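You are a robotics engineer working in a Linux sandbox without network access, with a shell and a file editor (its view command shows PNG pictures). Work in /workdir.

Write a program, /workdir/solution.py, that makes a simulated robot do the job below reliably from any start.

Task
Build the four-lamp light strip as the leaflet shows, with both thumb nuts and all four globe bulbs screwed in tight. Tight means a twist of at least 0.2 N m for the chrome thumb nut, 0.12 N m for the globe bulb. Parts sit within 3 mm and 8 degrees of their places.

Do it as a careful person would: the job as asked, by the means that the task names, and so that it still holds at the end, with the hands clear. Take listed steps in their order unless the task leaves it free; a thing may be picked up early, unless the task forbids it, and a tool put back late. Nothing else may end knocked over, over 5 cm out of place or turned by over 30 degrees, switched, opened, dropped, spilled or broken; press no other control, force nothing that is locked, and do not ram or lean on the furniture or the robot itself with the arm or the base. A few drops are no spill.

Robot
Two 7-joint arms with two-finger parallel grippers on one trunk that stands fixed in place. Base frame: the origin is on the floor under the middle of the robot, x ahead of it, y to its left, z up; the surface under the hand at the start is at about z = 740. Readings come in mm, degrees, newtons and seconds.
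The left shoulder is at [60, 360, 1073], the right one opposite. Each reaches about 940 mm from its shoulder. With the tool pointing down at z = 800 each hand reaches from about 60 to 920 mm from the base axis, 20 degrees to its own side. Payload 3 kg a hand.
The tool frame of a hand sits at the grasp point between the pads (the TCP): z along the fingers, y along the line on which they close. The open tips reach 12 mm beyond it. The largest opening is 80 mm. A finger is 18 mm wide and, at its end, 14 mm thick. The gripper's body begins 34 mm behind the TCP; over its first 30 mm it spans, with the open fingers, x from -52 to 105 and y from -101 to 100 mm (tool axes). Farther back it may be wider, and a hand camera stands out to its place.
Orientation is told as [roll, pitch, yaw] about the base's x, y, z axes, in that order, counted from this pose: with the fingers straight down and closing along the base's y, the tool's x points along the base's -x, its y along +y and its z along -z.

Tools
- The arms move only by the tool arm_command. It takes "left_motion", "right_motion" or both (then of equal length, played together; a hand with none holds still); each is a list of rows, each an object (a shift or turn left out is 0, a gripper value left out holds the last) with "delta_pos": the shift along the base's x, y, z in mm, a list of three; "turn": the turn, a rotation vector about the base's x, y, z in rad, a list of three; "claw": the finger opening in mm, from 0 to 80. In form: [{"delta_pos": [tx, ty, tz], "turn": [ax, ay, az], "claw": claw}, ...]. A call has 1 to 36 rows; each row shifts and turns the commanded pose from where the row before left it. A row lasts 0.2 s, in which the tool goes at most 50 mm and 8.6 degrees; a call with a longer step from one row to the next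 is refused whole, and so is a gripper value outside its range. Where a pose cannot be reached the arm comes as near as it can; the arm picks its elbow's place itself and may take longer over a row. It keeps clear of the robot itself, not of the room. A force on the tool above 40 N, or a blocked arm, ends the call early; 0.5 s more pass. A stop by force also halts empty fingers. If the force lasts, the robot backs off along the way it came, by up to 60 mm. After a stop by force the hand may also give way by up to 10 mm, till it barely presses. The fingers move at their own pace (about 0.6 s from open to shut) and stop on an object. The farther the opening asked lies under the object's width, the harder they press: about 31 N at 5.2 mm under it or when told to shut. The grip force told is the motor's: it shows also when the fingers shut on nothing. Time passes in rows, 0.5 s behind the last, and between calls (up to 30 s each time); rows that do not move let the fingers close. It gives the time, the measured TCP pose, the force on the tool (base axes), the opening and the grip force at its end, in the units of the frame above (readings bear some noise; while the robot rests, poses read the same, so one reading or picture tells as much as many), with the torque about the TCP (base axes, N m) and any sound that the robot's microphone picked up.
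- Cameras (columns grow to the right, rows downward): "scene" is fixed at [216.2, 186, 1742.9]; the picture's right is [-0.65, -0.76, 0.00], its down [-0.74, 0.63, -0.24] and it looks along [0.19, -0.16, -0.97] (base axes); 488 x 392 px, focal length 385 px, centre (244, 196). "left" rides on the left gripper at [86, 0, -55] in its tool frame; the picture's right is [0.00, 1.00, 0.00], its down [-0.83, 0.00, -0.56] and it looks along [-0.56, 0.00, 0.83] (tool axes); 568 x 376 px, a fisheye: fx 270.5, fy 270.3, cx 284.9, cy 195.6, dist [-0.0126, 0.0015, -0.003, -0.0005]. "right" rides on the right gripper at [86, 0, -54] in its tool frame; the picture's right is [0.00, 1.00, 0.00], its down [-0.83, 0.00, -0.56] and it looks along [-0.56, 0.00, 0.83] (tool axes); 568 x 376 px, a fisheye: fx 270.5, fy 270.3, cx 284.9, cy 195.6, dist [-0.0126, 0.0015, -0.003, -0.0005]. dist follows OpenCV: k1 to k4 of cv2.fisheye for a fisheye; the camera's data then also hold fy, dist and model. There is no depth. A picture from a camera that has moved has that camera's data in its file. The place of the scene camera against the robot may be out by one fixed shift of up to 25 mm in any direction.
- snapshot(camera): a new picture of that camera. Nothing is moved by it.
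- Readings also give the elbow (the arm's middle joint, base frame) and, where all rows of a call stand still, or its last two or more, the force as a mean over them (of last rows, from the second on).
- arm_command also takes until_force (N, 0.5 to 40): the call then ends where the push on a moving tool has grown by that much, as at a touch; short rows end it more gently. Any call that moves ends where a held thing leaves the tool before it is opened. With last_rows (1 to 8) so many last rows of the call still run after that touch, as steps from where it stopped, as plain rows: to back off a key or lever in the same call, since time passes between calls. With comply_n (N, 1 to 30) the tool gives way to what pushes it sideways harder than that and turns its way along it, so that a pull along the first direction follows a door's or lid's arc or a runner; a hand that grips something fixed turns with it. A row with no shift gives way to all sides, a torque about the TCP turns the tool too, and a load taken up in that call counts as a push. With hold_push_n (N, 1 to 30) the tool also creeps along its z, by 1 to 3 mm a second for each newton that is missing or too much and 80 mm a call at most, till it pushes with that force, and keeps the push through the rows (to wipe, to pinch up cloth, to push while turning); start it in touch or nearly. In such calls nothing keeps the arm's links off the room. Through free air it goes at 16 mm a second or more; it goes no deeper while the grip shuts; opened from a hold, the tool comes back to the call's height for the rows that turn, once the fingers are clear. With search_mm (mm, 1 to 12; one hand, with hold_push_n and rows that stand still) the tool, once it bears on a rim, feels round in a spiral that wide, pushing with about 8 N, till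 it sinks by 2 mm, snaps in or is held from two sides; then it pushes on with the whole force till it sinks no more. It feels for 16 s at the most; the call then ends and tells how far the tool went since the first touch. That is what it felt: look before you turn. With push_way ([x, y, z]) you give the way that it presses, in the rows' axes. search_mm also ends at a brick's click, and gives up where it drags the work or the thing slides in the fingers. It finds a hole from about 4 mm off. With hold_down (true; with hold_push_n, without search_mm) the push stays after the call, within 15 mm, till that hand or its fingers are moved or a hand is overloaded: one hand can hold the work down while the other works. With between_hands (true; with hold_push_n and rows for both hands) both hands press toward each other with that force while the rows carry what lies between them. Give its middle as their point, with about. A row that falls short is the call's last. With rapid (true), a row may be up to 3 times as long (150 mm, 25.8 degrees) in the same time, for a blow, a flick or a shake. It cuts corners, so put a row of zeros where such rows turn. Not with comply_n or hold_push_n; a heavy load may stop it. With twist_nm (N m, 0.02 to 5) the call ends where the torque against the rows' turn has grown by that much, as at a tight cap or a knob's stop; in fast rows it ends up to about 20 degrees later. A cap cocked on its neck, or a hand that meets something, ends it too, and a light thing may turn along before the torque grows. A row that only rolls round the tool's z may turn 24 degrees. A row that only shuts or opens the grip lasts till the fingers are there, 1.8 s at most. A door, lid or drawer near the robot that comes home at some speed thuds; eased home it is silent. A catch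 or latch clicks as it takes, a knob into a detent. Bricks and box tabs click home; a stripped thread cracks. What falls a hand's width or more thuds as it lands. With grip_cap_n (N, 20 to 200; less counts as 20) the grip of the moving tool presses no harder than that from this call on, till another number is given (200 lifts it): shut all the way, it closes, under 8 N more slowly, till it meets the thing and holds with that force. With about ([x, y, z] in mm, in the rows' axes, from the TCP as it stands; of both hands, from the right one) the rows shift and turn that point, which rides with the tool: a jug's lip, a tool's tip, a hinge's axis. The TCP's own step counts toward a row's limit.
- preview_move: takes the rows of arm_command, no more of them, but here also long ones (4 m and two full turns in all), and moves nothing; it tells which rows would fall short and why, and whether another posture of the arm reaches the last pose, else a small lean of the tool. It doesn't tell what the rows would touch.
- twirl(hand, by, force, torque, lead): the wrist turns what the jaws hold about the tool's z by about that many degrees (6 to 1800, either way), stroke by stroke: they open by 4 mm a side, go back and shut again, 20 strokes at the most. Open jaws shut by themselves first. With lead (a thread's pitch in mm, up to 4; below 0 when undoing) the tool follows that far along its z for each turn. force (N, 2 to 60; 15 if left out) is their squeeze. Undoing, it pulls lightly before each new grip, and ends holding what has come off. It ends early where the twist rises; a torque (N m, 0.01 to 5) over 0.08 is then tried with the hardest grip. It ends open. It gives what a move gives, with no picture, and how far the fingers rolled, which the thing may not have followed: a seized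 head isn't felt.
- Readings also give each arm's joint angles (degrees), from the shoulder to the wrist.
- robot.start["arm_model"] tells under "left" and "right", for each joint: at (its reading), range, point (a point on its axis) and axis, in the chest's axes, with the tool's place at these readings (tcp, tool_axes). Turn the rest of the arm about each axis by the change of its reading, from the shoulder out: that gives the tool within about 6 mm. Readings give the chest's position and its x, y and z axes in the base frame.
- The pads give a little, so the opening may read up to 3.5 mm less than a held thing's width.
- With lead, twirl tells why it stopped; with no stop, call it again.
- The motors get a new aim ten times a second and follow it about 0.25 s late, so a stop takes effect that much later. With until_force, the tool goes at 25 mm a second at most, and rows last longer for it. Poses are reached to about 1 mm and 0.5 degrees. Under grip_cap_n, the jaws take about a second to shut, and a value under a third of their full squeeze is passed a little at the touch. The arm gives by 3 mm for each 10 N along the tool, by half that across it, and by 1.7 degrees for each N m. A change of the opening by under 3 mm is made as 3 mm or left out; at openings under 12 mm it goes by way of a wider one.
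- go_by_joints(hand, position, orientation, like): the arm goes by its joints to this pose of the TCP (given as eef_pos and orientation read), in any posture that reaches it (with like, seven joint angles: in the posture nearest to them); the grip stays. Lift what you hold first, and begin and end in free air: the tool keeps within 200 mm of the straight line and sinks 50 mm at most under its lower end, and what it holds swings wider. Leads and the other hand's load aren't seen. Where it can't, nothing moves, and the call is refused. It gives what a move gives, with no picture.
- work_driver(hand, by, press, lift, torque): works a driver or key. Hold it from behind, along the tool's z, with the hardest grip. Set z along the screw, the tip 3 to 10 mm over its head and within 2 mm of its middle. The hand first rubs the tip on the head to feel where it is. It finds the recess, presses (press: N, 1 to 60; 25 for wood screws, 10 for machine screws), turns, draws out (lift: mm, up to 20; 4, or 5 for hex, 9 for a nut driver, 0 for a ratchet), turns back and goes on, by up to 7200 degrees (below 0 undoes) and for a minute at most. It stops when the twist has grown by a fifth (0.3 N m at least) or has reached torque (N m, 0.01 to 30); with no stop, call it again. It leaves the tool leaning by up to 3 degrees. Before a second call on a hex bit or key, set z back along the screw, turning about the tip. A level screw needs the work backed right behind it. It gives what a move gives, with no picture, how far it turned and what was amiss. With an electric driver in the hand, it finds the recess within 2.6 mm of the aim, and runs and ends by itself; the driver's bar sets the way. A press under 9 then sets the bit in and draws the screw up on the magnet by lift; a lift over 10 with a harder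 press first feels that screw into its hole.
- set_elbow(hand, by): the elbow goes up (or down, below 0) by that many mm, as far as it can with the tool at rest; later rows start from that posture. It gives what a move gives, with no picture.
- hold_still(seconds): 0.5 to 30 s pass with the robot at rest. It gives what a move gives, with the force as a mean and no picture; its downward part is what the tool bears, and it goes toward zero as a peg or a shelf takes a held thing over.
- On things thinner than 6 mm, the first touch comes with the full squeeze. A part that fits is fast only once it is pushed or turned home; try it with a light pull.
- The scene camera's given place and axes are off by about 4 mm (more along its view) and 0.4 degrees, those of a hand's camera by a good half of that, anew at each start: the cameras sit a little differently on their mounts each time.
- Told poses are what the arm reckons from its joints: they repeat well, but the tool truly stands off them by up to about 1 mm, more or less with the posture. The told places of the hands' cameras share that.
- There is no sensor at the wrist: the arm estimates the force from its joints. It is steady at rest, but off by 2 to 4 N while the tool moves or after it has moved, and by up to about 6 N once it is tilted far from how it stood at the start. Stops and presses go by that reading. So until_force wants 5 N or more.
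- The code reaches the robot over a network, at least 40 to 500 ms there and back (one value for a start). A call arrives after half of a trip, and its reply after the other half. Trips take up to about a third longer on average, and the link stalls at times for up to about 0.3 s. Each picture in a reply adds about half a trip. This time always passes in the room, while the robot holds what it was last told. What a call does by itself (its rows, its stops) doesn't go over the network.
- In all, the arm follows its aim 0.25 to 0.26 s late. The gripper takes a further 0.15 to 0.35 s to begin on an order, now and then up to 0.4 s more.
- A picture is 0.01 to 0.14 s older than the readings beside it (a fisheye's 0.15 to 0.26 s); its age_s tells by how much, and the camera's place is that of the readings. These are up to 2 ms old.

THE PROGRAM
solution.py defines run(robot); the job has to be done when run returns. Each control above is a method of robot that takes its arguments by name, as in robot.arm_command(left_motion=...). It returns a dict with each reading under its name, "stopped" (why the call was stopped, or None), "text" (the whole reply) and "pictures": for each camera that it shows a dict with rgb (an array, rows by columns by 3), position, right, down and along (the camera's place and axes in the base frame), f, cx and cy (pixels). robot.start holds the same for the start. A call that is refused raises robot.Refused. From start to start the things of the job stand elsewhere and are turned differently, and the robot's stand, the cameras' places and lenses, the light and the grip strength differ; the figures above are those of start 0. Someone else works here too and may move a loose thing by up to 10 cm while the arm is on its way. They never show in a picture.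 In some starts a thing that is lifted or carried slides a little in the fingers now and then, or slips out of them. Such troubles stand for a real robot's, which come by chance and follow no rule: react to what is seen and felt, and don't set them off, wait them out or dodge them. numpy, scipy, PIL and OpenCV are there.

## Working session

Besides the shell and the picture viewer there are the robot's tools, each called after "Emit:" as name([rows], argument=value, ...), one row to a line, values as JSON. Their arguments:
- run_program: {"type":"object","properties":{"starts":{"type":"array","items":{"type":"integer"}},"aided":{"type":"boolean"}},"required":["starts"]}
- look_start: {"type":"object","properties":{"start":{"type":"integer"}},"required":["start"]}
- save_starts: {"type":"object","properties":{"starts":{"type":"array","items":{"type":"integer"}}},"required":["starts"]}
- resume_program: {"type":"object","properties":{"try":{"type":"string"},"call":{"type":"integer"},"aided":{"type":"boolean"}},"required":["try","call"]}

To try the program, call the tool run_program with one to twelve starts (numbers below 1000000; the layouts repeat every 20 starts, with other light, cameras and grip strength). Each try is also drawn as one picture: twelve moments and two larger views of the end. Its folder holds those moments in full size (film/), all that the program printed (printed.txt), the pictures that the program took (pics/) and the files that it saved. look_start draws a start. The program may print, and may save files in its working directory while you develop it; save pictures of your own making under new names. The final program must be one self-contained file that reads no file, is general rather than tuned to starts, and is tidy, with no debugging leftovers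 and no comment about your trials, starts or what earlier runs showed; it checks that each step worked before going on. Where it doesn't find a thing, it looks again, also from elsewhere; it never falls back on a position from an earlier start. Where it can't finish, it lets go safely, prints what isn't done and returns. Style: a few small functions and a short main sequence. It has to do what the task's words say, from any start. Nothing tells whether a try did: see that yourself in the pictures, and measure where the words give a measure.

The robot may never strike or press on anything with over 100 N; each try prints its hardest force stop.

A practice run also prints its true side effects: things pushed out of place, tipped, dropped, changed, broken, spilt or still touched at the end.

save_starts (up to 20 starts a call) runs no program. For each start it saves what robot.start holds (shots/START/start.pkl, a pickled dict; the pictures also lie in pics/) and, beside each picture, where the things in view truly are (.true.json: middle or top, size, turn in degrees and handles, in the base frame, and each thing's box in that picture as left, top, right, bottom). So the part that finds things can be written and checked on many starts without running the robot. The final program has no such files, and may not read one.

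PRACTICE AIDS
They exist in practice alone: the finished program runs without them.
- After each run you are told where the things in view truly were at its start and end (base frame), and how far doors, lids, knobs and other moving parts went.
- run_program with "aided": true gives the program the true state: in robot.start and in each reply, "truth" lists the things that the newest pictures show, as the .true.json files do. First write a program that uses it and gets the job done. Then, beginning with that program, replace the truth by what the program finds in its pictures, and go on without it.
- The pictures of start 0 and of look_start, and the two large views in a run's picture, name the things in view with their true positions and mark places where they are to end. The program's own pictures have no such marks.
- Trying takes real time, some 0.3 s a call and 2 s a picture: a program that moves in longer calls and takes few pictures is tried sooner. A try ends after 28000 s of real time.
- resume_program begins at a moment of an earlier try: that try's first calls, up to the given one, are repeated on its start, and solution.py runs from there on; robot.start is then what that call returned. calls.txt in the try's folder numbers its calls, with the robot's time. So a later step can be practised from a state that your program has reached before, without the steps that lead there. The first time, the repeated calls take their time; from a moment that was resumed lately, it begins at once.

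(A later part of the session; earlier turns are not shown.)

View /tmp/m.png

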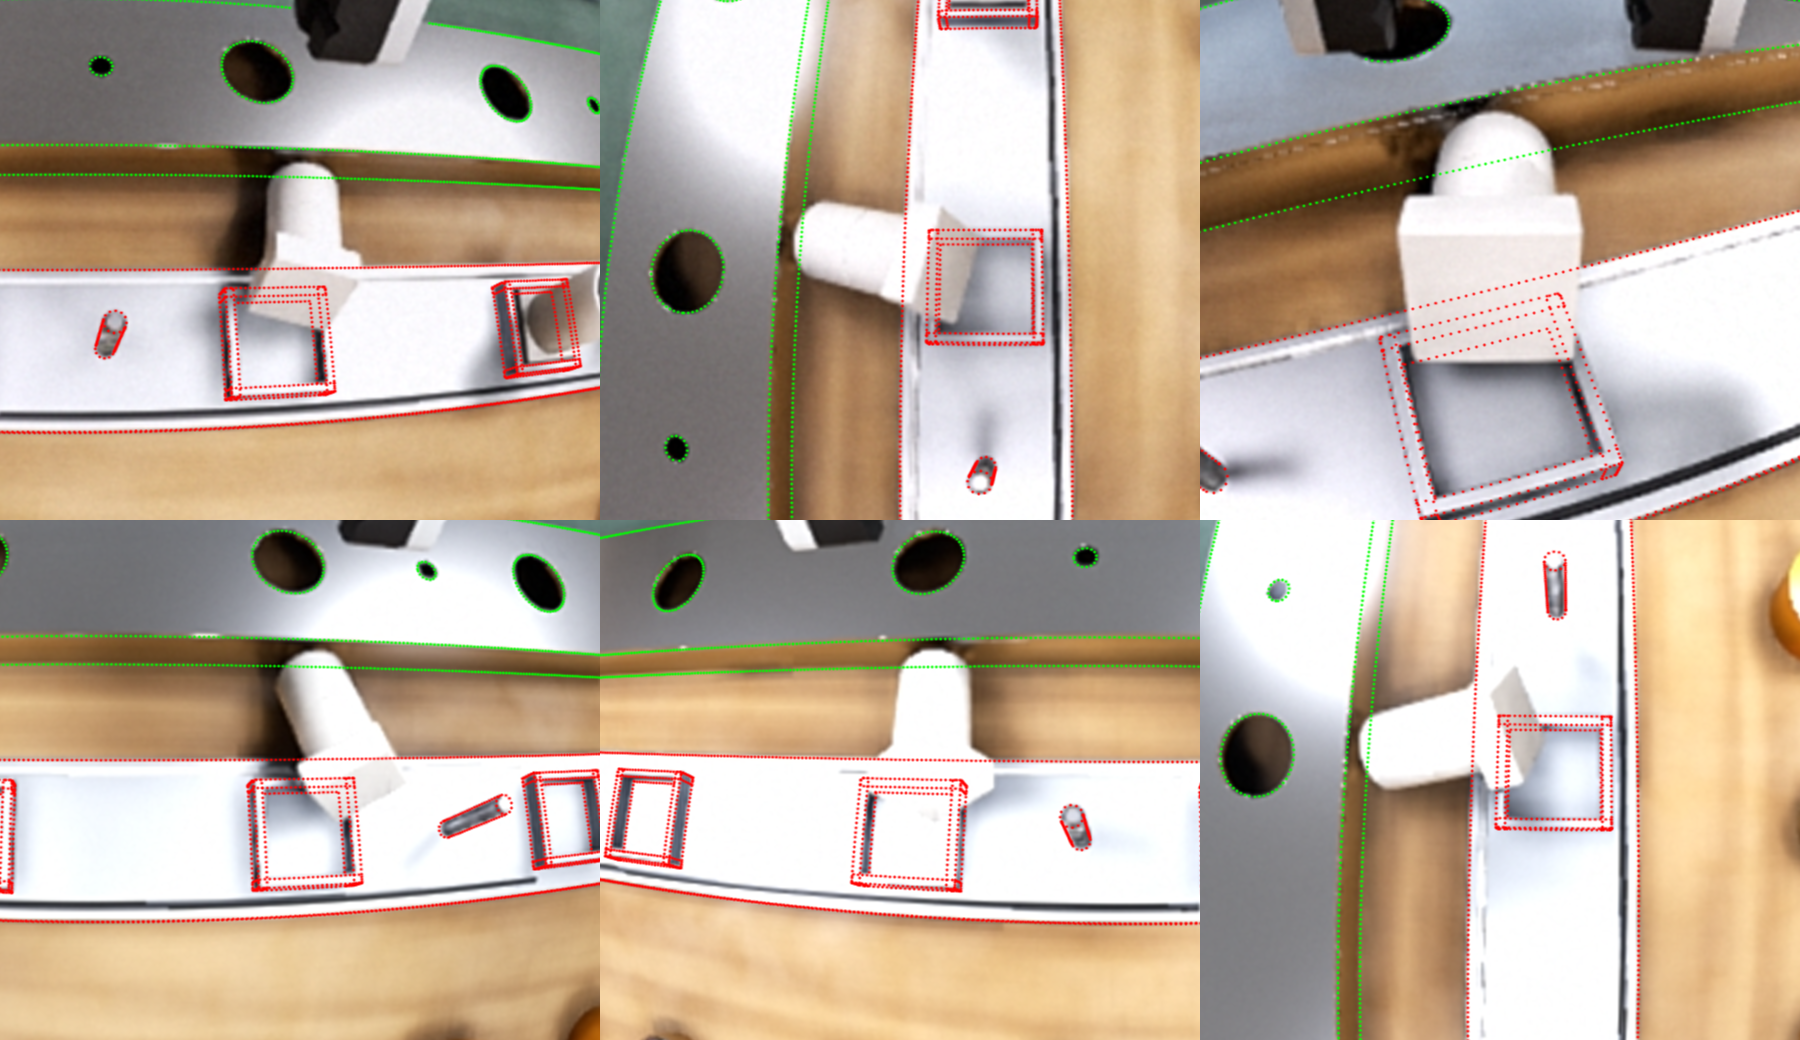

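```bash
cd /workdir; cmp solution.py final_048.py && echo same; wc -l solution.py; ls; ls -t tries 2>/dev/null | head -5; diff -r src src_046 | head -300
```

```text
same
1144 solution.py
__pycache__
dev
final_048.py
m.png
m1.png
mk.sh
pics
runs
shots
solution.py
src
src_026
src_034
src_038
src_046
start0
tmp
diff -r src/a.py src_046/a.py
164d163
< LEADS = Kind("pan's leads", [box(142, 1.2, 3.4, 5.6, 0, y) for y in (20.3, -20.3)])
diff -r src/b.py src_046/b.py
3,9d2
< def agreement(edges, normals):
<     """How well edges run along an outline (0 to 1). They have to do so in all its directions, not just in one."""
<     weights = (normals[:, None] * np.exp(1j * ANGLES[:24:3])).real ** 4
<     match = (edges * normals.conj() ** 2).real @ weights / (weights.sum(0) + 1e-9)
<     return np.sqrt(np.maximum(match, 0)).mean(-1) ** 2
< 
< 
99c92
<                 scores[some] = agreement(found, normals) * min(1, share / 0.5)
---
>                 scores[some] = (found * normals.conj() ** 2).real.mean(1) * min(1, share / 0.5)
123c116
<     """How well a picture agrees with a thing's outline. A thing that is mostly out of sight counts less."""
---
>     """Like the evidence, but the edges have to run both ways, and a thing that is mostly out of sight counts less."""
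125c118,120
<     return agreement(view.sample(view.edges, points), normals) * min(1, 2 * share)
---
>     match = (view.sample(view.edges, points) * normals.conj() ** 2).real
>     weights = (normals[:, None] * np.exp(1j * ANGLES[:24:3])).real ** 4
>     return np.sqrt(np.maximum(match @ weights / (weights.sum(0) + 1e-9), 0)).mean() ** 2 * min(1, 2 * share)
166,173c161
< def sunk(board, kind, axes, middles):
<     """Which places of its middle would put a kind of thing well into the board or the table."""
<     local, top = board.local(middles), BOARD.solids[0]
<     at_edge = (np.abs(local - top.centre) > top.half - kind.radius)[:, :2].any(1)
<     return local[:, 2] + ((kind.skin - kind.height / 2 * UP) @ axes[2]).min() + BOARD_THICKNESS * at_edge < -6
< 
< 
< def search(views, kind, known, spots, all_axes, count, board=None, tipping=0, blur=1.5):
---
> def search(views, kind, known, spots, all_axes, count, tipping=0, blur=1.5):
178,180c166
<         places = (spots[~sunk(board, kind, axes, spots)] if board else spots) - kind.height / 2 * axes[:, 2]
<         if not len(places):
<             continue
---
>         places = spots - kind.height / 2 * axes[:, 2]
186c172
<     guesses = sorted(guesses, key=lambda guess: -guess[0])[:40]
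---
>     guesses = sorted(guesses, key=lambda guess: -guess[0])[:4 * count + 6]
190,191c176
<         possible = not (board and sunk(board, kind, thing.axes, thing.middle[None])[0])
<         matches.append((possible * np.mean([likeness(view, thing, known) for view in views]), thing))
---
>         matches.append((np.mean([likeness(view, thing, known) for view in views]), thing))
200c185
< def search_anyhow(views, kind, known, spots, board):
---
> def search_anyhow(views, kind, known, spots):
203,204c188
<     likely = postures(kind, {18, 90, 180} & set(kind.tilts), 30)
<     rough = search(views, kind, known, spots, likely, 3, board, tipping, blur=2.5)
---
>     rough = search(views, kind, known, spots, postures(kind, {90, 180} & set(kind.tilts), 30), 3, tipping, blur=2.5)
206c190
<     close = search(views, kind, known, spots, postures(kind, kind.tilts), 2, board, 1.5 * tipping)
---
>     close = search(views, kind, known, spots, postures(kind, kind.tilts), 2, 1.5 * tipping)
diff -r src/d.py src_046/d.py
42c42
<     kind, glimpses, known = part.kind, [], bench.others(part) + [Thing(LEADS, bench.pan.pos, bench.pan.axes)]
---
>     kind, glimpses = part.kind, []
50c50
<         score, match = search_anyhow(views, kind, known, spots, bench.board)
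---
>         score, match = search_anyhow(views, kind, bench.others(part), spots)
137c137
<     if kind is not BULB and 55 < part.tilt < 125:
---
>     if kind is not BULB and 70 < part.tilt < 110:
```

```bash
cd /workdir; ls -lt runs | head -8; d=$(ls -td runs/*/ | head -1); echo $d; ls $d | head -20; grep -rIl "UTC" runs/05* 2>/dev/null | head; tail -5 $d/printed.txt
```

```text
total 580
drwxr-xr-x 4 agent agent  4096 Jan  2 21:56 052_start122
drwxr-xr-x 4 agent agent  4096 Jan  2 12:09 051_start6
drwxr-xr-x 4 agent agent  4096 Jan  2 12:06 051_start2
drwxr-xr-x 4 agent agent  4096 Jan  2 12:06 051_start1
drwxr-xr-x 4 agent agent  4096 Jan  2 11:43 051_start3
drwxr-xr-x 4 agent agent  4096 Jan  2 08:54 050_start4
drwxr-xr-x 4 agent agent  4096 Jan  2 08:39 050_start5
runs/052_start122/
calls.txt
film
film.png
pics
printed.txt
solution.py
```

```bash
cd /workdir; cat src/a.py src/b.py
```

```text
"""Builds the four-lamp light strip with the left arm and its hand camera.

Every part is a few simple solids whose outlines are matched to the edges in the pictures. That finds the
parts, calibrates the camera, and measures how a part sits in the fingers. Units: mm, degrees, base frame.
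"""
from collections import namedtuple
from contextlib import suppress
from itertools import combinations, product

import cv2
import numpy as np
from scipy.linalg import block_diag
from scipy.spatial.transform import Rotation

UP = np.array([0.0, 0.0, 1.0])
LEVEL = np.eye(3)
DOWN = np.diag([-1.0, 1.0, -1.0])  # the tool's axes at no roll, pitch or yaw
TABLE_Z = 740.0
BOARD_THICKNESS = 12.0
POCKETS = (-52.5, 52.5, -157.5, 157.5)  # along the strip, from its middle
STUDS = (-105.0, 105.0)
LEAFLET_Y = -130.0  # across the strip: beyond this stands the leaflet, whose drawings look like parts


class Failure(Exception):
    """A step that can't be finished."""


# ---------------------------------------------------------------- shapes

Solid = namedtuple("Solid", "centre half round")  # round: how many of its axes are round
ANGLES = np.linspace(0, 2 * np.pi, 49)
CIRCLE = np.c_[np.cos(ANGLES), np.sin(ANGLES), 0 * ANGLES]
SQUARE = np.array([[1, 1, 0], [-1, 1, 0], [-1, -1, 0], [1, -1, 0], [1, 1, 0.0]])


def box(half_x, half_y, low, high, x=0.0, y=0.0):
    return Solid(np.array([x, y, (low + high) / 2]), np.array([half_x, half_y, (high - low) / 2]), 0)


def tube(radius, low, high, x=0.0):
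    return box(radius, radius, low, high, x)._replace(round=2)


def ball(radius, low, high):
    return box(radius, radius, low, high)._replace(round=3)


def ring(radius, z, x=0.0):
    return CIRCLE * radius + [x, 0, z]


def turned(yaw, pitch=0.0, roll=0.0):
    return Rotation.from_euler("xyz", [roll, pitch, yaw], degrees=True).as_matrix()


def wrap(angle, period=360.0):
    return (angle + period / 2) % period - period / 2


def skin(solid, spacing=5.0):
    """Points all over the surface of a solid."""
    grid = np.array(list(product(*[np.linspace(-1, 1, 2 + int(2 * h / spacing)) for h in solid.half])))
    grid = grid[np.abs(grid).max(1) == 1]
    part = grid[:, :solid.round]
    part *= (np.abs(part).max(1, initial=0) / (np.linalg.norm(part, axis=1) + 1e-9))[:, None]
    return grid * solid.half + solid.centre


def gap(solid, points):
    """How far points are from a solid (below zero inside it)."""
    k, offset = solid.round, np.abs(points - solid.centre)
    out = offset[:, k:] - solid.half[k:]
    if k:
        out = np.c_[out, (np.linalg.norm(offset[:, :k] / solid.half[:k], axis=1) - 1) * solid.half[:k].min()]
    return np.linalg.norm(np.maximum(out, 0), axis=1) + np.minimum(out.max(1), 0)


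def hides(solid, points, eye, grown):
    """Which points a solid hides from the eye."""
    k, half = solid.round, solid.half + grown
    start, way = (points - solid.centre) / half, (eye - points) / half + 1e-12
    a, b = (-1 - start[:, k:]) / way[:, k:], (1 - start[:, k:]) / way[:, k:]
    enter, leave = np.minimum(a, b).max(1, initial=0), np.maximum(a, b).min(1, initial=1)
    if k:
        start, way = start[:, :k], way[:, :k]
        a, b = (way * way).sum(1), (start * way).sum(1)
        root = np.sqrt(np.maximum(b * b - a * ((start * start).sum(1) - 1), 0))
        enter, leave = np.maximum(enter, (-b - root) / a), np.minimum(leave, (root - b) / a)
    return enter < leave


def contours(solid, eye):
    """The lines that a solid can show to the eye."""
    eye = (eye - solid.centre) / solid.half
    if solid.round == 3:
        far = max(np.linalg.norm(eye), 1.01)
        facing = turned(*np.degrees([np.arctan2(eye[1], eye[0]), np.arccos(eye[2] / far)]))
        lines = [ring(np.sqrt(1 - far ** -2), 1 / far) @ facing.T]
    else:
        rim, corners = SQUARE, SQUARE[:4]
        if solid.round:
            graze = np.arctan2(eye[1], eye[0]) + np.array([1, -1]) * np.arccos(1 / max(np.hypot(*eye[:2]), 1))
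            rim, corners = CIRCLE, np.c_[np.cos(graze), np.sin(graze), 0 * graze]
        lines = [rim + UP, rim - UP] + [np.array([c - UP, c + UP]) for c in corners]
    return [line * solid.half + solid.centre for line in lines]


def glint(eye, up):
    """The outline of what a toppled chrome nut shows: where it mirrors the room, for the rest mirrors the ground."""
    if up[2] < -0.9:
        return [ring(12, 0), ring(3.4, 0)]
    x, y, _ = up + eye / np.linalg.norm(eye)
    sweep = np.linspace(-1, 1, 13)[:, None]
    angles, dome = np.arctan2(y, x) + 0.96 * sweep, 1 - sweep ** 2
    arc = np.c_[np.cos(angles), np.sin(angles), 0 * angles]
    return [np.vstack([12 * arc, (12 - 4.5 * dome) * arc[::-1] + (13.2 + 4 * dome) * UP, 12 * arc[0]]), ring(3.4, 0)]


def beads(lines, spacing):
    """Evenly spaced points along lines, and the lines' directions there."""
    starts, ways = np.vstack([line[:-1] for line in lines]), np.vstack([np.diff(line, axis=0) for line in lines])
    lengths = np.linalg.norm(ways, axis=1)
    ends = np.cumsum(lengths)
    along = np.arange(spacing / 2, ends[-1], spacing)
    i = np.searchsorted(ends, along)
    ways = ways[i] / lengths[i, None]
    return starts[i] + ways * (along - ends[i] + lengths[i])[:, None], ways


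class Kind:
    """A shape standing on its foot, and how it is gripped.

    period: the turn after which it looks the same (0 if round); grip: height of the grasp point; width: size
    between the pads; lean: how far from upright it may be let go and still come to stand; tilts: the
    tilts in which it is looked for once it has fallen (up to 90 if both its ends are alike).
    """

    def __init__(self, name, solids, marks=(), tint="pale", period=0, grip=0, width=0, lean=0, tilts=()):
        self.name, self.solids, self.marks, self.tint = name, solids, list(marks), tint
        self.period, self.grip, self.width, self.lean, self.tilts = period, grip, width, lean, tilts
        self.skin = np.vstack([skin(solid) for solid in solids])
        self.height = self.skin[:, 2].max()
        self.radius = np.hypot(*self.skin[:, :2].T).max()
        self.core = 0.8 * self.skin[::len(self.skin) // 12] + 0.2 * self.skin.mean(0)


HOLDER = Kind("lampholder", [box(12.85, 12.85, 0, 9.3), tube(11.27, 9.3, 45.2)], [ring(7.57, 45.1)],
              period=90, grip=39, width=23, lean=22, tilts=range(18, 181, 18))
SPACER = Kind("spacer", [tube(7.9, 0, 19.85)], [ring(3.4, 19.85), ring(3.4, 0)], "dark",
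              grip=18, width=16, lean=29, tilts=range(18, 91, 18))
NUT = Kind("thumb nut", [tube(12, 0, 13.2), ball(10.3, 7, 18.5)], [ring(3.4, 0)],
           grip=15, width=25, lean=35, tilts=(90, 180))
SLEEVE = Kind("sleeve", [tube(17, 0, 23.3)], [ring(12.33, 23.3), ring(12.33, 0)], "brass",
              grip=20, width=34, lean=35, tilts=range(18, 91, 18))
BULB = Kind("bulb", [ball(25.1, 24.8, 75), tube(6.6, 5, 26)], grip=50, width=50, tilts=range(18, 91, 18))
NECK = np.array([(z, max(6.6, 0.7 * z - 5)) for z in range(4, 32, 2)])  # a bulb's height and radius below its globe
COVER = Kind("cover", [box(210, 29.1, 0, 20.9)],
             [ring(12.5, 20.9, x) for x in POCKETS] + [ring(3.7, 20.9, x) for x in STUDS],
             period=180, grip=16, width=58)
WALLS = [wall for x in POCKETS for side in (15.1, -15.1)
         for wall in (box(1.3, 16.4, 3.4, 11, x + side), box(16.4, 1.3, 3.4, 11, x, side))]
PAN = Kind("back pan", [box(205, 24.8, 0, 3.4), *WALLS] + [tube(2.85, 3.4, 39.8, x) for x in STUDS], period=180)
LEADS = Kind("pan's leads", [box(142, 1.2, 3.4, 5.6, 0, y) for y in (20.3, -20.3)])
BARREL = Kind("lampholder's barrel", HOLDER.solids[1:])
GLOBE = Kind("bulb's globe", BULB.solids[:1])
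CAP = Kind("bulb's cap", [tube(6.6, -45, -30)])  # from the middle of the globe
SOCKET = Kind("lampholder's socket", [tube(11.27, 44.9, 45.2)], HOLDER.marks)
BOARD = Kind("board", [box(280, 155, -1, 0, y=30)])  # its top, from the pan that is fixed to it
RACK = Kind("bulb rack", [box(23, 68, 0, 19)])
PEG = Kind("peg", [tube(2.5, 0, 14)])
KIT = {PAN: 1, COVER: 1, BULB: 4, SLEEVE: 4, HOLDER: 4, SPACER: 2, NUT: 2}

# The leaflet's steps. foot: the part's final height over the board; entry: the height that it must clear;
# guide: what shows where its seat is; thread: how deep it is screwed in, the pitch, and the twist in N m.
Thread = namedtuple("Thread", "depth lead torque")
Step = namedtuple("Step", "kind places foot entry guide thread")
STEPS = [Step(HOLDER, POCKETS, 4, 11, PAN, None),
         Step(SPACER, STUDS, 4, 40, PAN, None),
         Step(COVER, (0.0,), 6, 50, PAN, None),
         Step(NUT, STUDS, 27, 40, PAN, Thread(6, 1.0, 0.22)),
         Step(SLEEVE, POCKETS, 27, 50, BARREL, None),
         Step(BULB, POCKETS, 31, 50, SOCKET, Thread(8, 2.8, 0.22))]


def hand_solids(opening):
    """The gripper in its tool frame: body and fingers, then the camera's stalk, the box behind and the wrist."""
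    y = opening / 2
    fingers = [solid for side in (1, -1) for solid in (
        box(9, 8, -9, 12, 0, side * (y + 7.5)), box(10, 11, -21, -9, 0, side * (y + 15)),
        box(11, 13, -34, -21, 0, side * (y + 21)))]
    return [box(23, 101, -150, -34), *fingers,
            box(53, 14, -100, -44, 53), box(26, 20, -100, -42, -26), tube(50, -260, -100)]


class Thing:
    """A shape at a place: pos is the middle of its foot, the columns of axes are its own axes."""

    def __init__(self, kind, pos, axes=LEVEL):
        self.kind, self.pos, self.axes = kind, np.array(pos, float), axes

    def world(self, points):
        return np.asarray(points) @ self.axes.T + self.pos

    def local(self, points):
        return (points - self.pos) @ self.axes

    def carrying(self, other):
        """Where another thing is, if its place is told in this one's frame."""
        return Thing(other.kind, self.world(other.pos), self.axes @ other.axes)

    def seeing(self, other):
        """Another thing's place in this one's frame."""
        return Thing(other.kind, self.local(other.pos), self.axes.T @ other.axes)

    def shift(self, twist):
        self.pos, self.axes = self.pos + twist[:3], Rotation.from_rotvec(twist[3:]).as_matrix() @ self.axes

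    @property
    def yaw(self):
        return np.degrees(np.arctan2(self.axes[1, 0], self.axes[0, 0]))

    @property
    def tilt(self):
        return np.degrees(np.arccos(np.clip(self.axes[2, 2], -1, 1)))

    @property
    def fallen(self):
        return bool(self.tilt > 10) and self.kind is not COVER

    @property
    def middle(self):
        return self.world(self.kind.height / 2 * UP)

    @property
    def grasp_point(self):
        return self.world(self.kind.grip * UP)


# ---------------------------------------------------------------- seeing

def agreement(edges, normals):
    """How well edges run along an outline (0 to 1). They have to do so in all its directions, not just in one."""
    weights = (normals[:, None] * np.exp(1j * ANGLES[:24:3])).real ** 4
    match = (edges * normals.conj() ** 2).real @ weights / (weights.sum(0) + 1e-9)
    return np.sqrt(np.maximum(match, 0)).mean(-1) ** 2


class View:
    """One picture of the hand camera. mount is the camera's true place against its told one."""

    def __init__(self, picture, tool, opening, mount):
        self.picture, self.tool, self.opening, self.mount = picture, tool, opening, mount
        axes = np.array([picture["right"], picture["down"], picture["along"]]).T
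        self.told = Thing(None, picture["position"], Rotation.from_matrix(axes).as_matrix())
        self.rgb = cv2.GaussianBlur(picture["rgb"].astype(np.float32), (0, 0), 0.7)
        slope = cv2.Sobel(self.rgb, -1, 1, 0, scale=1 / 8) + 1j * cv2.Sobel(self.rgb, -1, 0, 1, scale=1 / 8)
        doubled = (slope * slope).sum(2)
        self.edges = (doubled / (np.abs(doubled) + 15 ** 2)).astype(np.complex64)
        red, blue = self.rgb[..., 0] + 8, self.rgb[..., 2] + 8
        warm = (red - blue) / (red + blue)
        self.tints = {"pale": np.clip((0.21 - warm) / 0.1, 0, 1), "brass": np.clip((warm - 0.26) / 0.08, 0, 1),
                      "dark": np.clip((150 - self.rgb.max(2)) / 50, 0, 1)}

    @property
    def eye(self):
        return self.told.world(self.mount.pos)

    def project(self, points):
        lens = self.picture
        seen = (points - self.eye) @ (self.told.axes @ self.mount.axes)
        aside = np.hypot(seen[..., 0], seen[..., 1]) + 1e-9
        angle = np.arctan2(aside, seen[..., 2])
        scale = angle * np.polyval([*lens["dist"][::-1], 1], np.minimum(angle * angle, 2)) / aside
        return seen[..., :2] * scale[..., None] * [lens["f"], lens["fy"]] + [lens["cx"], lens["cy"]]

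    def sample(self, image, points):
        pixels = np.rint(self.project(points)).astype(int)
        return image[pixels[..., 1].clip(0, image.shape[0] - 1), pixels[..., 0].clip(0, image.shape[1] - 1)]

    def outline(self, thing, others=(), spacing=2.0):
        """The visible points on a thing's edges: places, pixels, normals, and their share of all that face us."""
        kind, eye, lens = thing.kind, thing.local(self.eye), self.picture
        lines = [line for solid in kind.solids for line in contours(solid, eye)] + kind.marks
        points, ways = beads(glint(eye, thing.axes[2]) if kind is NUT and thing.tilt > 25 else lines, spacing)
        facing = ~np.any([hides(solid, points, eye, -0.15) for solid in kind.solids], 0)
        points, ways = thing.world(points[facing]), ways[facing] @ thing.axes.T
        pixels = self.project(points)
        seen = (pixels > 5).all(1) & (pixels < np.array(self.rgb.shape[1::-1]) - 6).all(1)
        seen &= np.hypot(*(pixels - [lens["cx"], lens["cy"]]).T) < 1.02 * lens["f"]
        screens = [(other, other.kind.solids) for other in others if other is not thing]
        for screen, solids in screens + [(self.tool, hand_solids(self.opening)[:-3])]:
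            local, eye = screen.local(points), screen.local(self.eye)
            for solid in solids:
                seen &= ~hides(solid, local, eye, 0.3)
        points, pixels = points[seen], pixels[seen]
        normals = (self.project(points + 0.1 * ways[seen]) - pixels) @ [1j, -1]
        return points, pixels, normals / (np.abs(normals) + 1e-12), seen.sum() / max(len(seen), 1)

    def nearest_edges(self, pixels, normals, reach):
        """How far along each normal the picture has an edge, and how sure that is."""
        steps = np.arange(-3 * reach - 1, 3 * reach + 1.1, 0.5)
        probes = (pixels @ [1, 1j])[:, None] + normals[:, None] * steps
        colours = cv2.remap(self.rgb, np.float32(probes.real), np.float32(probes.imag), cv2.INTER_CUBIC,
                            borderMode=cv2.BORDER_REPLICATE)
        change = np.linalg.norm(colours[:, 2:] - colours[:, :-2], axis=2)
        before, here, after = change[:, :-2], change[:, 1:-1], change[:, 2:]
        peak = (here > before) & (here >= after)
        offsets = steps[2:-2] + peak * 0.25 * (before - after) / np.minimum(before - 2 * here + after, -1e-6)
        trust = peak * here ** 2 / (here ** 2 + 15 ** 2) * np.exp(-0.5 * (offsets / reach) ** 2)
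        best = np.arange(len(pixels)), trust.argmax(1)
        return offsets[best], trust[best]

    def equations(self, thing, others, reach):
        """Normal equations for the small shift and turn of a thing that would lay its outline on the edges."""
        points, pixels, normals, _ = self.outline(thing, others)
        if not len(points):
            return np.zeros((6, 6)), np.zeros(6)
        offsets, trust = self.nearest_edges(pixels, normals, reach)
        rates = (((self.project(points[:, None] + 0.01 * LEVEL) - pixels[:, None]) @ [100, 100j])
                 * normals.conj()[:, None]).real
        rates = np.c_[rates, np.cross(points - thing.pos, rates)]
        weighted = 0.1 * trust * rates.T  # neighbouring points share their errors
        return weighted @ rates, weighted @ offsets

    def scan(self, kind, axes, spots, edges, others=()):
        """How well the picture matches a kind of thing at each of many spots."""
        tint = self.sample(self.tints[kind.tint], spots[:, None] + kind.core @ axes.T).mean(1)
        hopeful = np.flatnonzero(tint > 0.3)
        tiles = np.rint((spots[hopeful] - spots.mean(0)) / (50 + kind.radius)) @ [1, 1e2, 1e4]
        scores = np.zeros(len(spots))
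        for tile in np.unique(tiles):
            some = hopeful[tiles == tile]
            model = Thing(kind, spots[some].mean(0), axes)
            points, _, normals, share = self.outline(model, others, 2 + kind.radius / 12)
            if share > 0.1:
                found = self.sample(edges, points + (spots[some] - model.pos)[:, None])
                scores[some] = agreement(found, normals) * min(1, share / 0.5)
        return scores * np.minimum(1, tint / 0.5)

    def softened(self, blur, known=()):
        """The edges, blurred by so many pixels, without those that known things explain."""
        explained = np.zeros(self.edges.shape, np.uint8)
        for thing in known:
            columns, rows = np.rint(self.outline(thing, known, 0.7)[1]).astype(int).T
            explained[rows, columns] = 1
        edges = self.edges * (1 - cv2.dilate(explained, np.ones((5, 5))))
        return cv2.GaussianBlur(edges.real, (0, 0), blur) + 1j * cv2.GaussianBlur(edges.imag, (0, 0), blur)


def evidence(views, thing, others):
    """How well a thing's outline lies on edges (0 to 1), and the share of it that is in sight."""
    matches, shares = [[0.0]], []
    for view in views:
        points, _, normals, share = view.outline(thing, others)
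        matches.append((view.sample(view.edges, points) * normals.conj() ** 2).real)
        shares.append(share)
    return np.concatenate(matches).mean(), max(shares)


def likeness(view, thing, others):
    """How well a picture agrees with a thing's outline. A thing that is mostly out of sight counts less."""
    points, _, normals, share = view.outline(thing, others)
    return agreement(view.sample(view.edges, points), normals) * min(1, 2 * share)


def refine(views, thing, others, play, frame=LEVEL, reaches=(2.5, 2, 1.5, 1, 1)):
    """Lays a thing's outline on the edges. play: how far it may shift (mm) and turn (degrees) in frame's axes."""
    frame = block_diag(frame, frame)
    stiffness = frame @ np.diag((np.r_[play[:3], np.radians(play[3:])] + 1e-6) ** -2.0) @ frame.T
    moved = np.zeros(6)
    for reach in reaches:
        terms = [view.equations(thing, others, reach) for view in views]
        step = np.linalg.solve(stiffness + sum(t[0] for t in terms), sum(t[1] for t in terms) - stiffness @ moved)
        thing.shift(step)
        moved += step


def lattice(middle, spans, spacing):
    ticks = [spacing * np.arange(-int(span / spacing), int(span / spacing) + 1) for span in spans]
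    return np.stack(np.meshgrid(*ticks), -1).reshape(-1, 3) + middle


def snap(view, thing, others, spans, turns=(0,), frame=LEVEL):
    """Moves a thing to its best match within spans (mm in frame's axes) and turns (degrees about the upright)."""
    spots, edges = thing.pos + lattice(0, spans, 1.0) @ frame.T, view.softened(1.2)
    others = [other for other in others if other is not thing]
    scores = np.array([view.scan(thing.kind, turned(turn) @ thing.axes, spots, edges, others) for turn in turns])
    if scores.max() > 0.1:
        turn, spot = np.unravel_index(scores.argmax(), scores.shape)
        thing.pos, thing.axes = spots[spot], turned(turns[turn]) @ thing.axes


def postures(kind, tilts=(), spacing=20):
    """The axes that a kind of thing may have: upright, and tilted every way."""
    yaws = np.arange(0, kind.period, min(15, 600 / kind.radius)) if kind.period else [0]
    return [turned(yaw) for yaw in yaws] + [turned(yaw, tilt) for tilt in tilts for yaw in range(0, 360, spacing)]


def likelihood(match):
    """Ranks a match (score, thing). In doubt, a thing stands."""
    return match[0] + 0.03 * (not match[1].fallen)


def sunk(board, kind, axes, middles):
    """Which places of its middle would put a kind of thing well into the board or the table."""
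    local, top = board.local(middles), BOARD.solids[0]
    at_edge = (np.abs(local - top.centre) > top.half - kind.radius)[:, :2].any(1)
    return local[:, 2] + ((kind.skin - kind.height / 2 * UP) @ axes[2]).min() + BOARD_THICKNESS * at_edge < -6


def search(views, kind, known, spots, all_axes, count, board=None, tipping=0, blur=1.5):
    """The best matches for a kind of thing with its middle near one of the spots, as (score, thing), best first."""
    edges = [view.softened(blur + kind.radius / 150, known) for view in views]
    guesses = []
    for axes in all_axes:
        places = (spots[~sunk(board, kind, axes, spots)] if board else spots) - kind.height / 2 * axes[:, 2]
        if not len(places):
            continue
        scores = np.mean([view.scan(kind, axes, places, e) for view, e in zip(views, edges)], 0)
        for _ in range(count + 2):
            best = scores.argmax()
            guesses.append((scores[best], Thing(kind, places[best], axes)))
            scores[np.hypot(*(places - places[best])[:, :2].T) < 14] = -1
    guesses = sorted(guesses, key=lambda guess: -guess[0])[:40]
    matches = []
    for _, thing in guesses:
        refine(views, thing, known, [5, 5, 5, tipping, tipping, 15], reaches=(3, 2, 2, 1.5, 1.5, 1, 1, 1))
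        possible = not (board and sunk(board, kind, thing.axes, thing.middle[None])[0])
        matches.append((possible * np.mean([likeness(view, thing, known) for view in views]), thing))
    distinct = []
    for score, thing in sorted(matches, key=likelihood, reverse=True):
        rivals = [other for other in known if other.kind is kind] + [other for _, other in distinct]
        if all(np.linalg.norm(thing.middle - other.middle) > 15 for other in rivals):
            distinct.append((score, thing))
    return distinct[:count]


def search_anyhow(views, kind, known, spots, board):
    """The best match for a thing in any posture: first roughly where it is, then closely how it lies."""
    tipping = 2 if kind is NUT else 10  # chrome shows too little of its outline to tell a slight lean
    likely = postures(kind, {18, 90, 180} & set(kind.tilts), 30)
    rough = search(views, kind, known, spots, likely, 3, board, tipping, blur=2.5)
    spots = np.vstack([lattice(thing.middle, [9, 9, 9], 3) for _, thing in rough])
    close = search(views, kind, known, spots, postures(kind, kind.tilts), 2, board, 1.5 * tipping)
    return max(rough + close, key=likelihood)


def bulb_axes(views, globe, others):
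    """The axes that put a bulb's neck where the pictures show one. Where they show none, it is upright."""
    centre, turns = globe.world(BULB.grip * UP), np.mgrid[0:360:2.5, 0:130:2].reshape(2, -1).T
    axes = Rotation.from_euler("ZY", turns, degrees=True).apply(UP)
    spine = centre + axes[:, None] * (NECK[:, :1] - BULB.grip)
    screens = [(thing, solid) for thing in [globe, *others] for solid in thing.kind.solids
               if gap(solid, thing.local(centre[None])) < 60]
    scores = np.zeros(len(turns))
    for view, side in product(views, (1, -1)):
        aside = np.cross(axes, centre - view.eye)
        points = spine + side * (aside / np.linalg.norm(aside, axis=1, keepdims=True))[:, None] * NECK[:, 1:]
        ways = np.angle(np.gradient(view.project(points) @ [1, 1j], axis=1))
        match = -(view.sample(view.softened(0.8), points) * np.exp(-2j * ways)).real
        hidden = np.any([hides(solid, thing.local(points.reshape(-1, 3)), thing.local(view.eye), 0.3)
                         for thing, solid in screens], 0)
        scores += ((match - 0.25) * ~hidden.reshape(match.shape)).sum(1)
    return turned(*turns[scores.argmax()]) if scores.max() > max(scores[0], 0) + 2 else LEVEL


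def follow_cap(view, bulb):
    """Turns a bulb about its globe till its cap lies where a picture shows it."""
    centre, globe = bulb.grasp_point, Thing(GLOBE, bulb.pos, bulb.axes)
    caps = [Thing(CAP, centre, turned(0, *tips) @ bulb.axes) for tips in product(range(-15, 16, 5), repeat=2)]
    for cap in caps:
        refine([view], cap, [globe], [0, 0, 0, 4, 4, 0], reaches=(3, 2, 1.5, 1))
    bulb.axes = max(caps, key=lambda cap: likeness(view, cap, [globe])).axes
    bulb.pos = centre - BULB.grip * bulb.axes[:, 2]


def calibrate(views, things, mount, reaches):
    """Adjusts the camera's mount, the board's height and the places of the things on it to all the views."""
    size = 7 + 3 * len(things)
    for reach in reaches:
        normal, pull = 0.001 * np.eye(size), np.zeros(size)
        for view, (i, thing) in product(views, enumerate(things)):
            twist = np.zeros((6, size))  # how each unknown moves the thing as the camera sees it
            twist[:, :6] = -block_diag(view.told.axes, view.told.axes)
            twist[:3, 3:6] = np.cross(thing.pos - view.eye, view.told.axes.T).T
            twist[2, 6] = twist[0, 7 + 3 * i] = twist[1, 8 + 3 * i] = 1
            twist[5, 9 + 3 * i] = thing.kind.period > 0
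            weights, pulls = view.equations(thing, things, reach)
            normal += twist.T @ weights @ twist
            pull += twist.T @ pulls
        step = np.linalg.solve(normal, pull)
        mount.shift(step[:6])
        for thing, (x, y, turn) in zip(things, step[7:].reshape(-1, 3)):
            thing.shift(np.array([x, y, step[6], 0, 0, turn]))


def follow(view, things, others):
    """Shifts and turns things as one, by a little, to where a picture shows them."""
    stiffness, moved = np.diag([1, 1, np.radians(0.3) ** -2]) / 4, np.zeros(3)
    twists = np.zeros((len(things), 6, 3))
    twists[:, 0, 0] = twists[:, 1, 1] = twists[:, 5, 2] = 1
    twists[:, :3, 2] = np.cross(UP, [thing.pos - things[0].pos for thing in things])
    for reach in (4, 3, 2, 1.5, 1, 1):
        normal, pull = stiffness.copy(), -stiffness @ moved
        for thing, twist in zip(things, twists):
            weights, pulls = view.equations(thing, others, reach)
            normal += twist.T @ weights @ twist
            pull += twist.T @ pulls
        step = np.linalg.solve(normal, pull)
        moved += step
        for thing, twist in zip(things, twists):
            thing.shift(twist @ step)
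```

```bash
cd /workdir; cat src/c.py
```

```text
# ---------------------------------------------------------------- the arm

ELBOW_IN = [0, 15, 38, 124, -12, 44, 30]  # joint angles from which the hand also gets close to the shoulder


class Slipped(Exception):
    """The held part, which is the argument, has left the fingers."""


class Hand:
    """One hand. pos and angles (yaw, pitch, roll) are its commanded pose; the yaw is counted without wrapping."""

    def __init__(self, robot, side):
        self.robot, self.side, self.state = robot, side, robot.start
        self.pos, self.angles = self.read("eef_pos"), self.read("orientation")[::-1]

    def read(self, name):
        return np.array(self.state[f"{self.side}_{name}"], float)

    @property
    def tool(self):
        return Thing(None, self.read("eef_pos"), turned(*self.read("orientation")[::-1]) @ DOWN)

    def send(self, rows, **guard):
        self.state = self.robot.arm_command(**{f"{self.side}_motion": rows}, **guard)
        return not self.state["stopped"] and "out of reach" not in self.state["text"]

    def rows(self, pos, angles, pace, turn=7):
        count = int(max(1, np.ceil(np.linalg.norm(pos - self.pos) / pace),
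                        np.ceil(np.linalg.norm(angles - self.angles) / turn)))
        axes = [turned(*a) for a in np.linspace(self.angles, angles, count + 1)]
        return [{"delta_pos": ((pos - self.pos) / count).tolist(),
                 "turn": Rotation.from_matrix(after @ before.T).as_rotvec().tolist()}
                for before, after in zip(axes, axes[1:])]

    def move(self, pos, angles=None, pace=30, claw=None, rest=0, **guard):
        """Goes straight to a pose at pace mm a row. Tells whether it got there without being stopped."""
        pos, angles = np.array(pos, float), self.angles if angles is None else np.array(angles, float)
        rows = self.rows(pos, angles, pace) + [{}] * rest
        if claw is not None:
            rows[0]["claw"] = float(claw)
        wrist = self.read("joint angles")[6]
        if all(self.send(rows[i:i + 36], **guard) for i in range(0, len(rows), 36)):
            self.pos, self.angles = pos, angles
            if np.linalg.norm(self.read("eef_pos") - pos) > 6:  # the arm fell short, unreported
                self.trust_readings(1)
            return True
        if guard:
            self.pos[2] = self.read("eef_pos")[2]  # guarded moves go straight down
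        else:
            self.angles = self.angles + [self.read("joint angles")[6] - wrist, 0, 0]
            self.trust_readings(1)
        return False

    def trust_readings(self, share):
        """Draws the commanded pose that we reckon with toward the measured one."""
        self.pos = self.pos + share * (self.read("eef_pos") - self.pos)
        self.angles = self.angles + share * wrap(self.read("orientation")[::-1] - self.angles)

    def grip(self, opening):
        """Drives the fingers to an opening, and again if a jolt has halted them."""
        for _ in range(3):
            if self.send([{"claw": float(opening)}]):
                break
            self.trust_readings(1)

    def turn_exactly(self, yaw):
        """Sets the yaw finely. The wrist leaves out small steps, so it goes there by a detour."""
        for _ in range(4):
            miss = wrap(yaw - self.read("orientation")[2])
            if abs(miss) < 0.12:
                break
            angles = self.angles + [miss, 0, 0]
            self.move(self.pos, angles + [2, 0, 0])
            self.move(self.pos, angles, rest=1)

    def wobble_down(self, depth):
        """Sinks slowly while swaying to all sides, so that rims that meet slip past each other."""
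        beats = np.arange(2 * int(depth) + 1)
        sway = 1.2 * np.sin(beats * np.pi / 2) * np.exp(1j * beats * np.pi / 5)
        steps = np.diff(np.c_[sway.real, sway.imag, -beats / 2], axis=0)
        if self.send([{"delta_pos": step.tolist()} for step in steps], until_force=14):
            self.pos = self.pos + steps.sum(0)
        else:
            self.pos = self.read("eef_pos")

    def twirl(self, thread):
        """Screws on for a while. Tells how far the fingers rolled, and whether the twist was reached."""
        wrist = self.read("joint angles")[6]
        self.state = self.robot.twirl(hand=self.side, by=1800, force=15, torque=thread.torque, lead=thread.lead)
        self.angles = self.angles + [self.read("joint angles")[6] - wrist, 0, 0]
        self.trust_readings(1)
        return self.state["fingers rolled"], "torque asked for" in self.state["text"]

    def reaches(self, pos, angles):
        """Whether the arm gets from here to a pose, with some turn of the wrist to spare."""
        rows = self.rows(pos, angles + [8 * np.sign(angles[0] + 100), 0, 0], 100, 30)
        return "every row is in reach" in self.robot.preview_move(**{f"{self.side}_motion": rows})["text"]


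class Bench:
    """The working hand and all that is known of the things. grasp is the held part's place in the tool's frame."""

    def __init__(self, robot):
        self.robot, self.hand = robot, Hand(robot, "left")
        self.mount = Thing(None, np.zeros(3))
        self.things, self.fixtures, self.loose, self.overviews = [], [], [], []
        self.pan = self.board = self.cover_spot = self.held = self.grasp = self.width = None
        self.spare_spot = np.full(3, np.inf)
        self.board_z = TABLE_Z + BOARD_THICKNESS

    def others(self, *things):
        return [other for other in self.things if other not in things]

    def hold(self, part):
        """Notes a part as gripped. The jaws have centred it, and squared all but a globe."""
        tool, height = self.hand.tool, BULB.grip if part.kind is BULB else part.kind.height / 2
        axes = tool.seeing(part).axes
        if part.kind is not BULB:
            square = axes[:, 2] * ([1, 0, 1] if abs(axes[1, 2]) < 0.7 else [0, 1, 0])
            axes = Rotation.align_vectors([square], [axes[:, 2]])[0].as_matrix() @ axes
        self.grasp = Thing(part.kind, tool.local(part.world(height * UP)) * [1, 0, 1] - height * axes[:, 2], axes)
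        self.held, self.width = part, self.hand.read("opening")

    def move(self, *pose, **how):
        """Moves the hand, and the held part with it."""
        arrived = self.hand.move(*pose, **how)
        if self.held:
            carried = self.hand.tool.carrying(self.grasp)
            self.held.pos, self.held.axes = carried.pos, carried.axes
            if self.hand.read("opening") < self.width - 6 or "left the tool" in self.hand.state["text"]:
                part, self.held = self.held, None
                part.pos[2] = self.board_z
                raise Slipped(part)
        if not arrived and "until_force" not in how:
            raise Failure("the arm was stopped on its way")
        return arrived

    def lower(self, z):
        """Goes down to a height, but no farther than to a touch."""
        return self.move([*self.hand.pos[:2], z], pace=3, until_force=7)

    def look(self):
        """A picture; the hand has to be at rest."""
        picture = self.robot.snapshot(camera="left")["pictures"]["left"]
        return View(picture, self.hand.tool, float(self.hand.read("opening")), self.mount)

    def look_closely(self):
        """A picture, with everything that rests on the board brought in line with it."""
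        view = self.look()
        follow(view, self.others(self.held), self.things)
        return view

    def clearance(self, pos, angles, opening, *parts, with_held=False):
        """The room between the hand at a pose and everything but some parts."""
        tool, things = Thing(None, pos, turned(*angles) @ DOWN), self.others(*parts) + self.fixtures
        things += [self.board] if pos[2] < self.board_z + 12 else []
        points = np.vstack([np.empty((0, 3))] + [thing.world(thing.kind.skin) for thing in things])
        points = points[np.linalg.norm(points - pos, axis=1) < 280]
        gaps = [gap(solid, tool.local(points)) for solid in hand_solids(opening)]
        if with_held and self.held:
            local = tool.carrying(self.grasp).local(points)
            gaps += [gap(solid, local) - 4 for solid in self.held.kind.solids]
        return np.concatenate(gaps).min(initial=100)

    def travel(self, pos, angles, claw=None):
        """Goes up, across and down to a pose, no higher than the things on the way call for, and comes to rest."""
        hand, pos = self.hand, np.array(pos, float)
        opening = max(claw or 0, hand.read("opening"))
        count = 2 + int(np.linalg.norm(pos - hand.pos) / 15 + np.linalg.norm(angles - hand.angles) / 10)
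        path = list(zip(np.linspace(hand.pos, pos, count), np.linspace(hand.angles, angles, count)))
        z = max(hand.pos[2], pos[2])
        while any(self.clearance([*p[:2], z], a, opening, self.held, with_held=True) < 11 for p, a in path):
            z += 4
        if z > hand.pos[2] + 1:
            self.move([*hand.pos[:2], z], pace=10 if self.held else 30)
        pace = 20 if self.held else 40
        if z > pos[2] + 1:
            self.move([*pos[:2], z], angles, pace, claw)
            self.move(pos, pace=pace / 2, rest=3)
        else:
            self.move(pos, angles, pace, claw, rest=3)
        hand.trust_readings(1 if np.linalg.norm(hand.read("eef_pos") - hand.pos) > 1.2 else 0.4)

    def unwind(self):
        """Swings the elbow back if it has wound outward, or round toward the ends of the shoulder's joints."""
        hand, (first, _, third, *_) = self.hand, self.hand.read("joint angles")
        if abs(first) > 75 or not 5 < third < 75:
            self.travel(self.pan.pos + [60, 0, 200], np.zeros(3))
            with suppress(self.robot.Refused):
                hand.state = self.robot.go_by_joints(hand=hand.side, position=hand.pos.tolist(),
                                                     orientation=[0, 0, 0], like=ELBOW_IN)
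                hand.trust_readings(1)

    def look_from(self, pos, yaw, pitch):
        """A picture from a pose, or from as near to it as the arm reaches."""
        pos, angles = np.array(pos, float), np.array([yaw, pitch, 0.0])
        for _ in range(5):
            if self.hand.reaches(pos, angles):
                break
            pos[:2] += ([450, 100] - pos[:2]) / 6
        self.travel(pos, angles, 80)
        return self.look()
```

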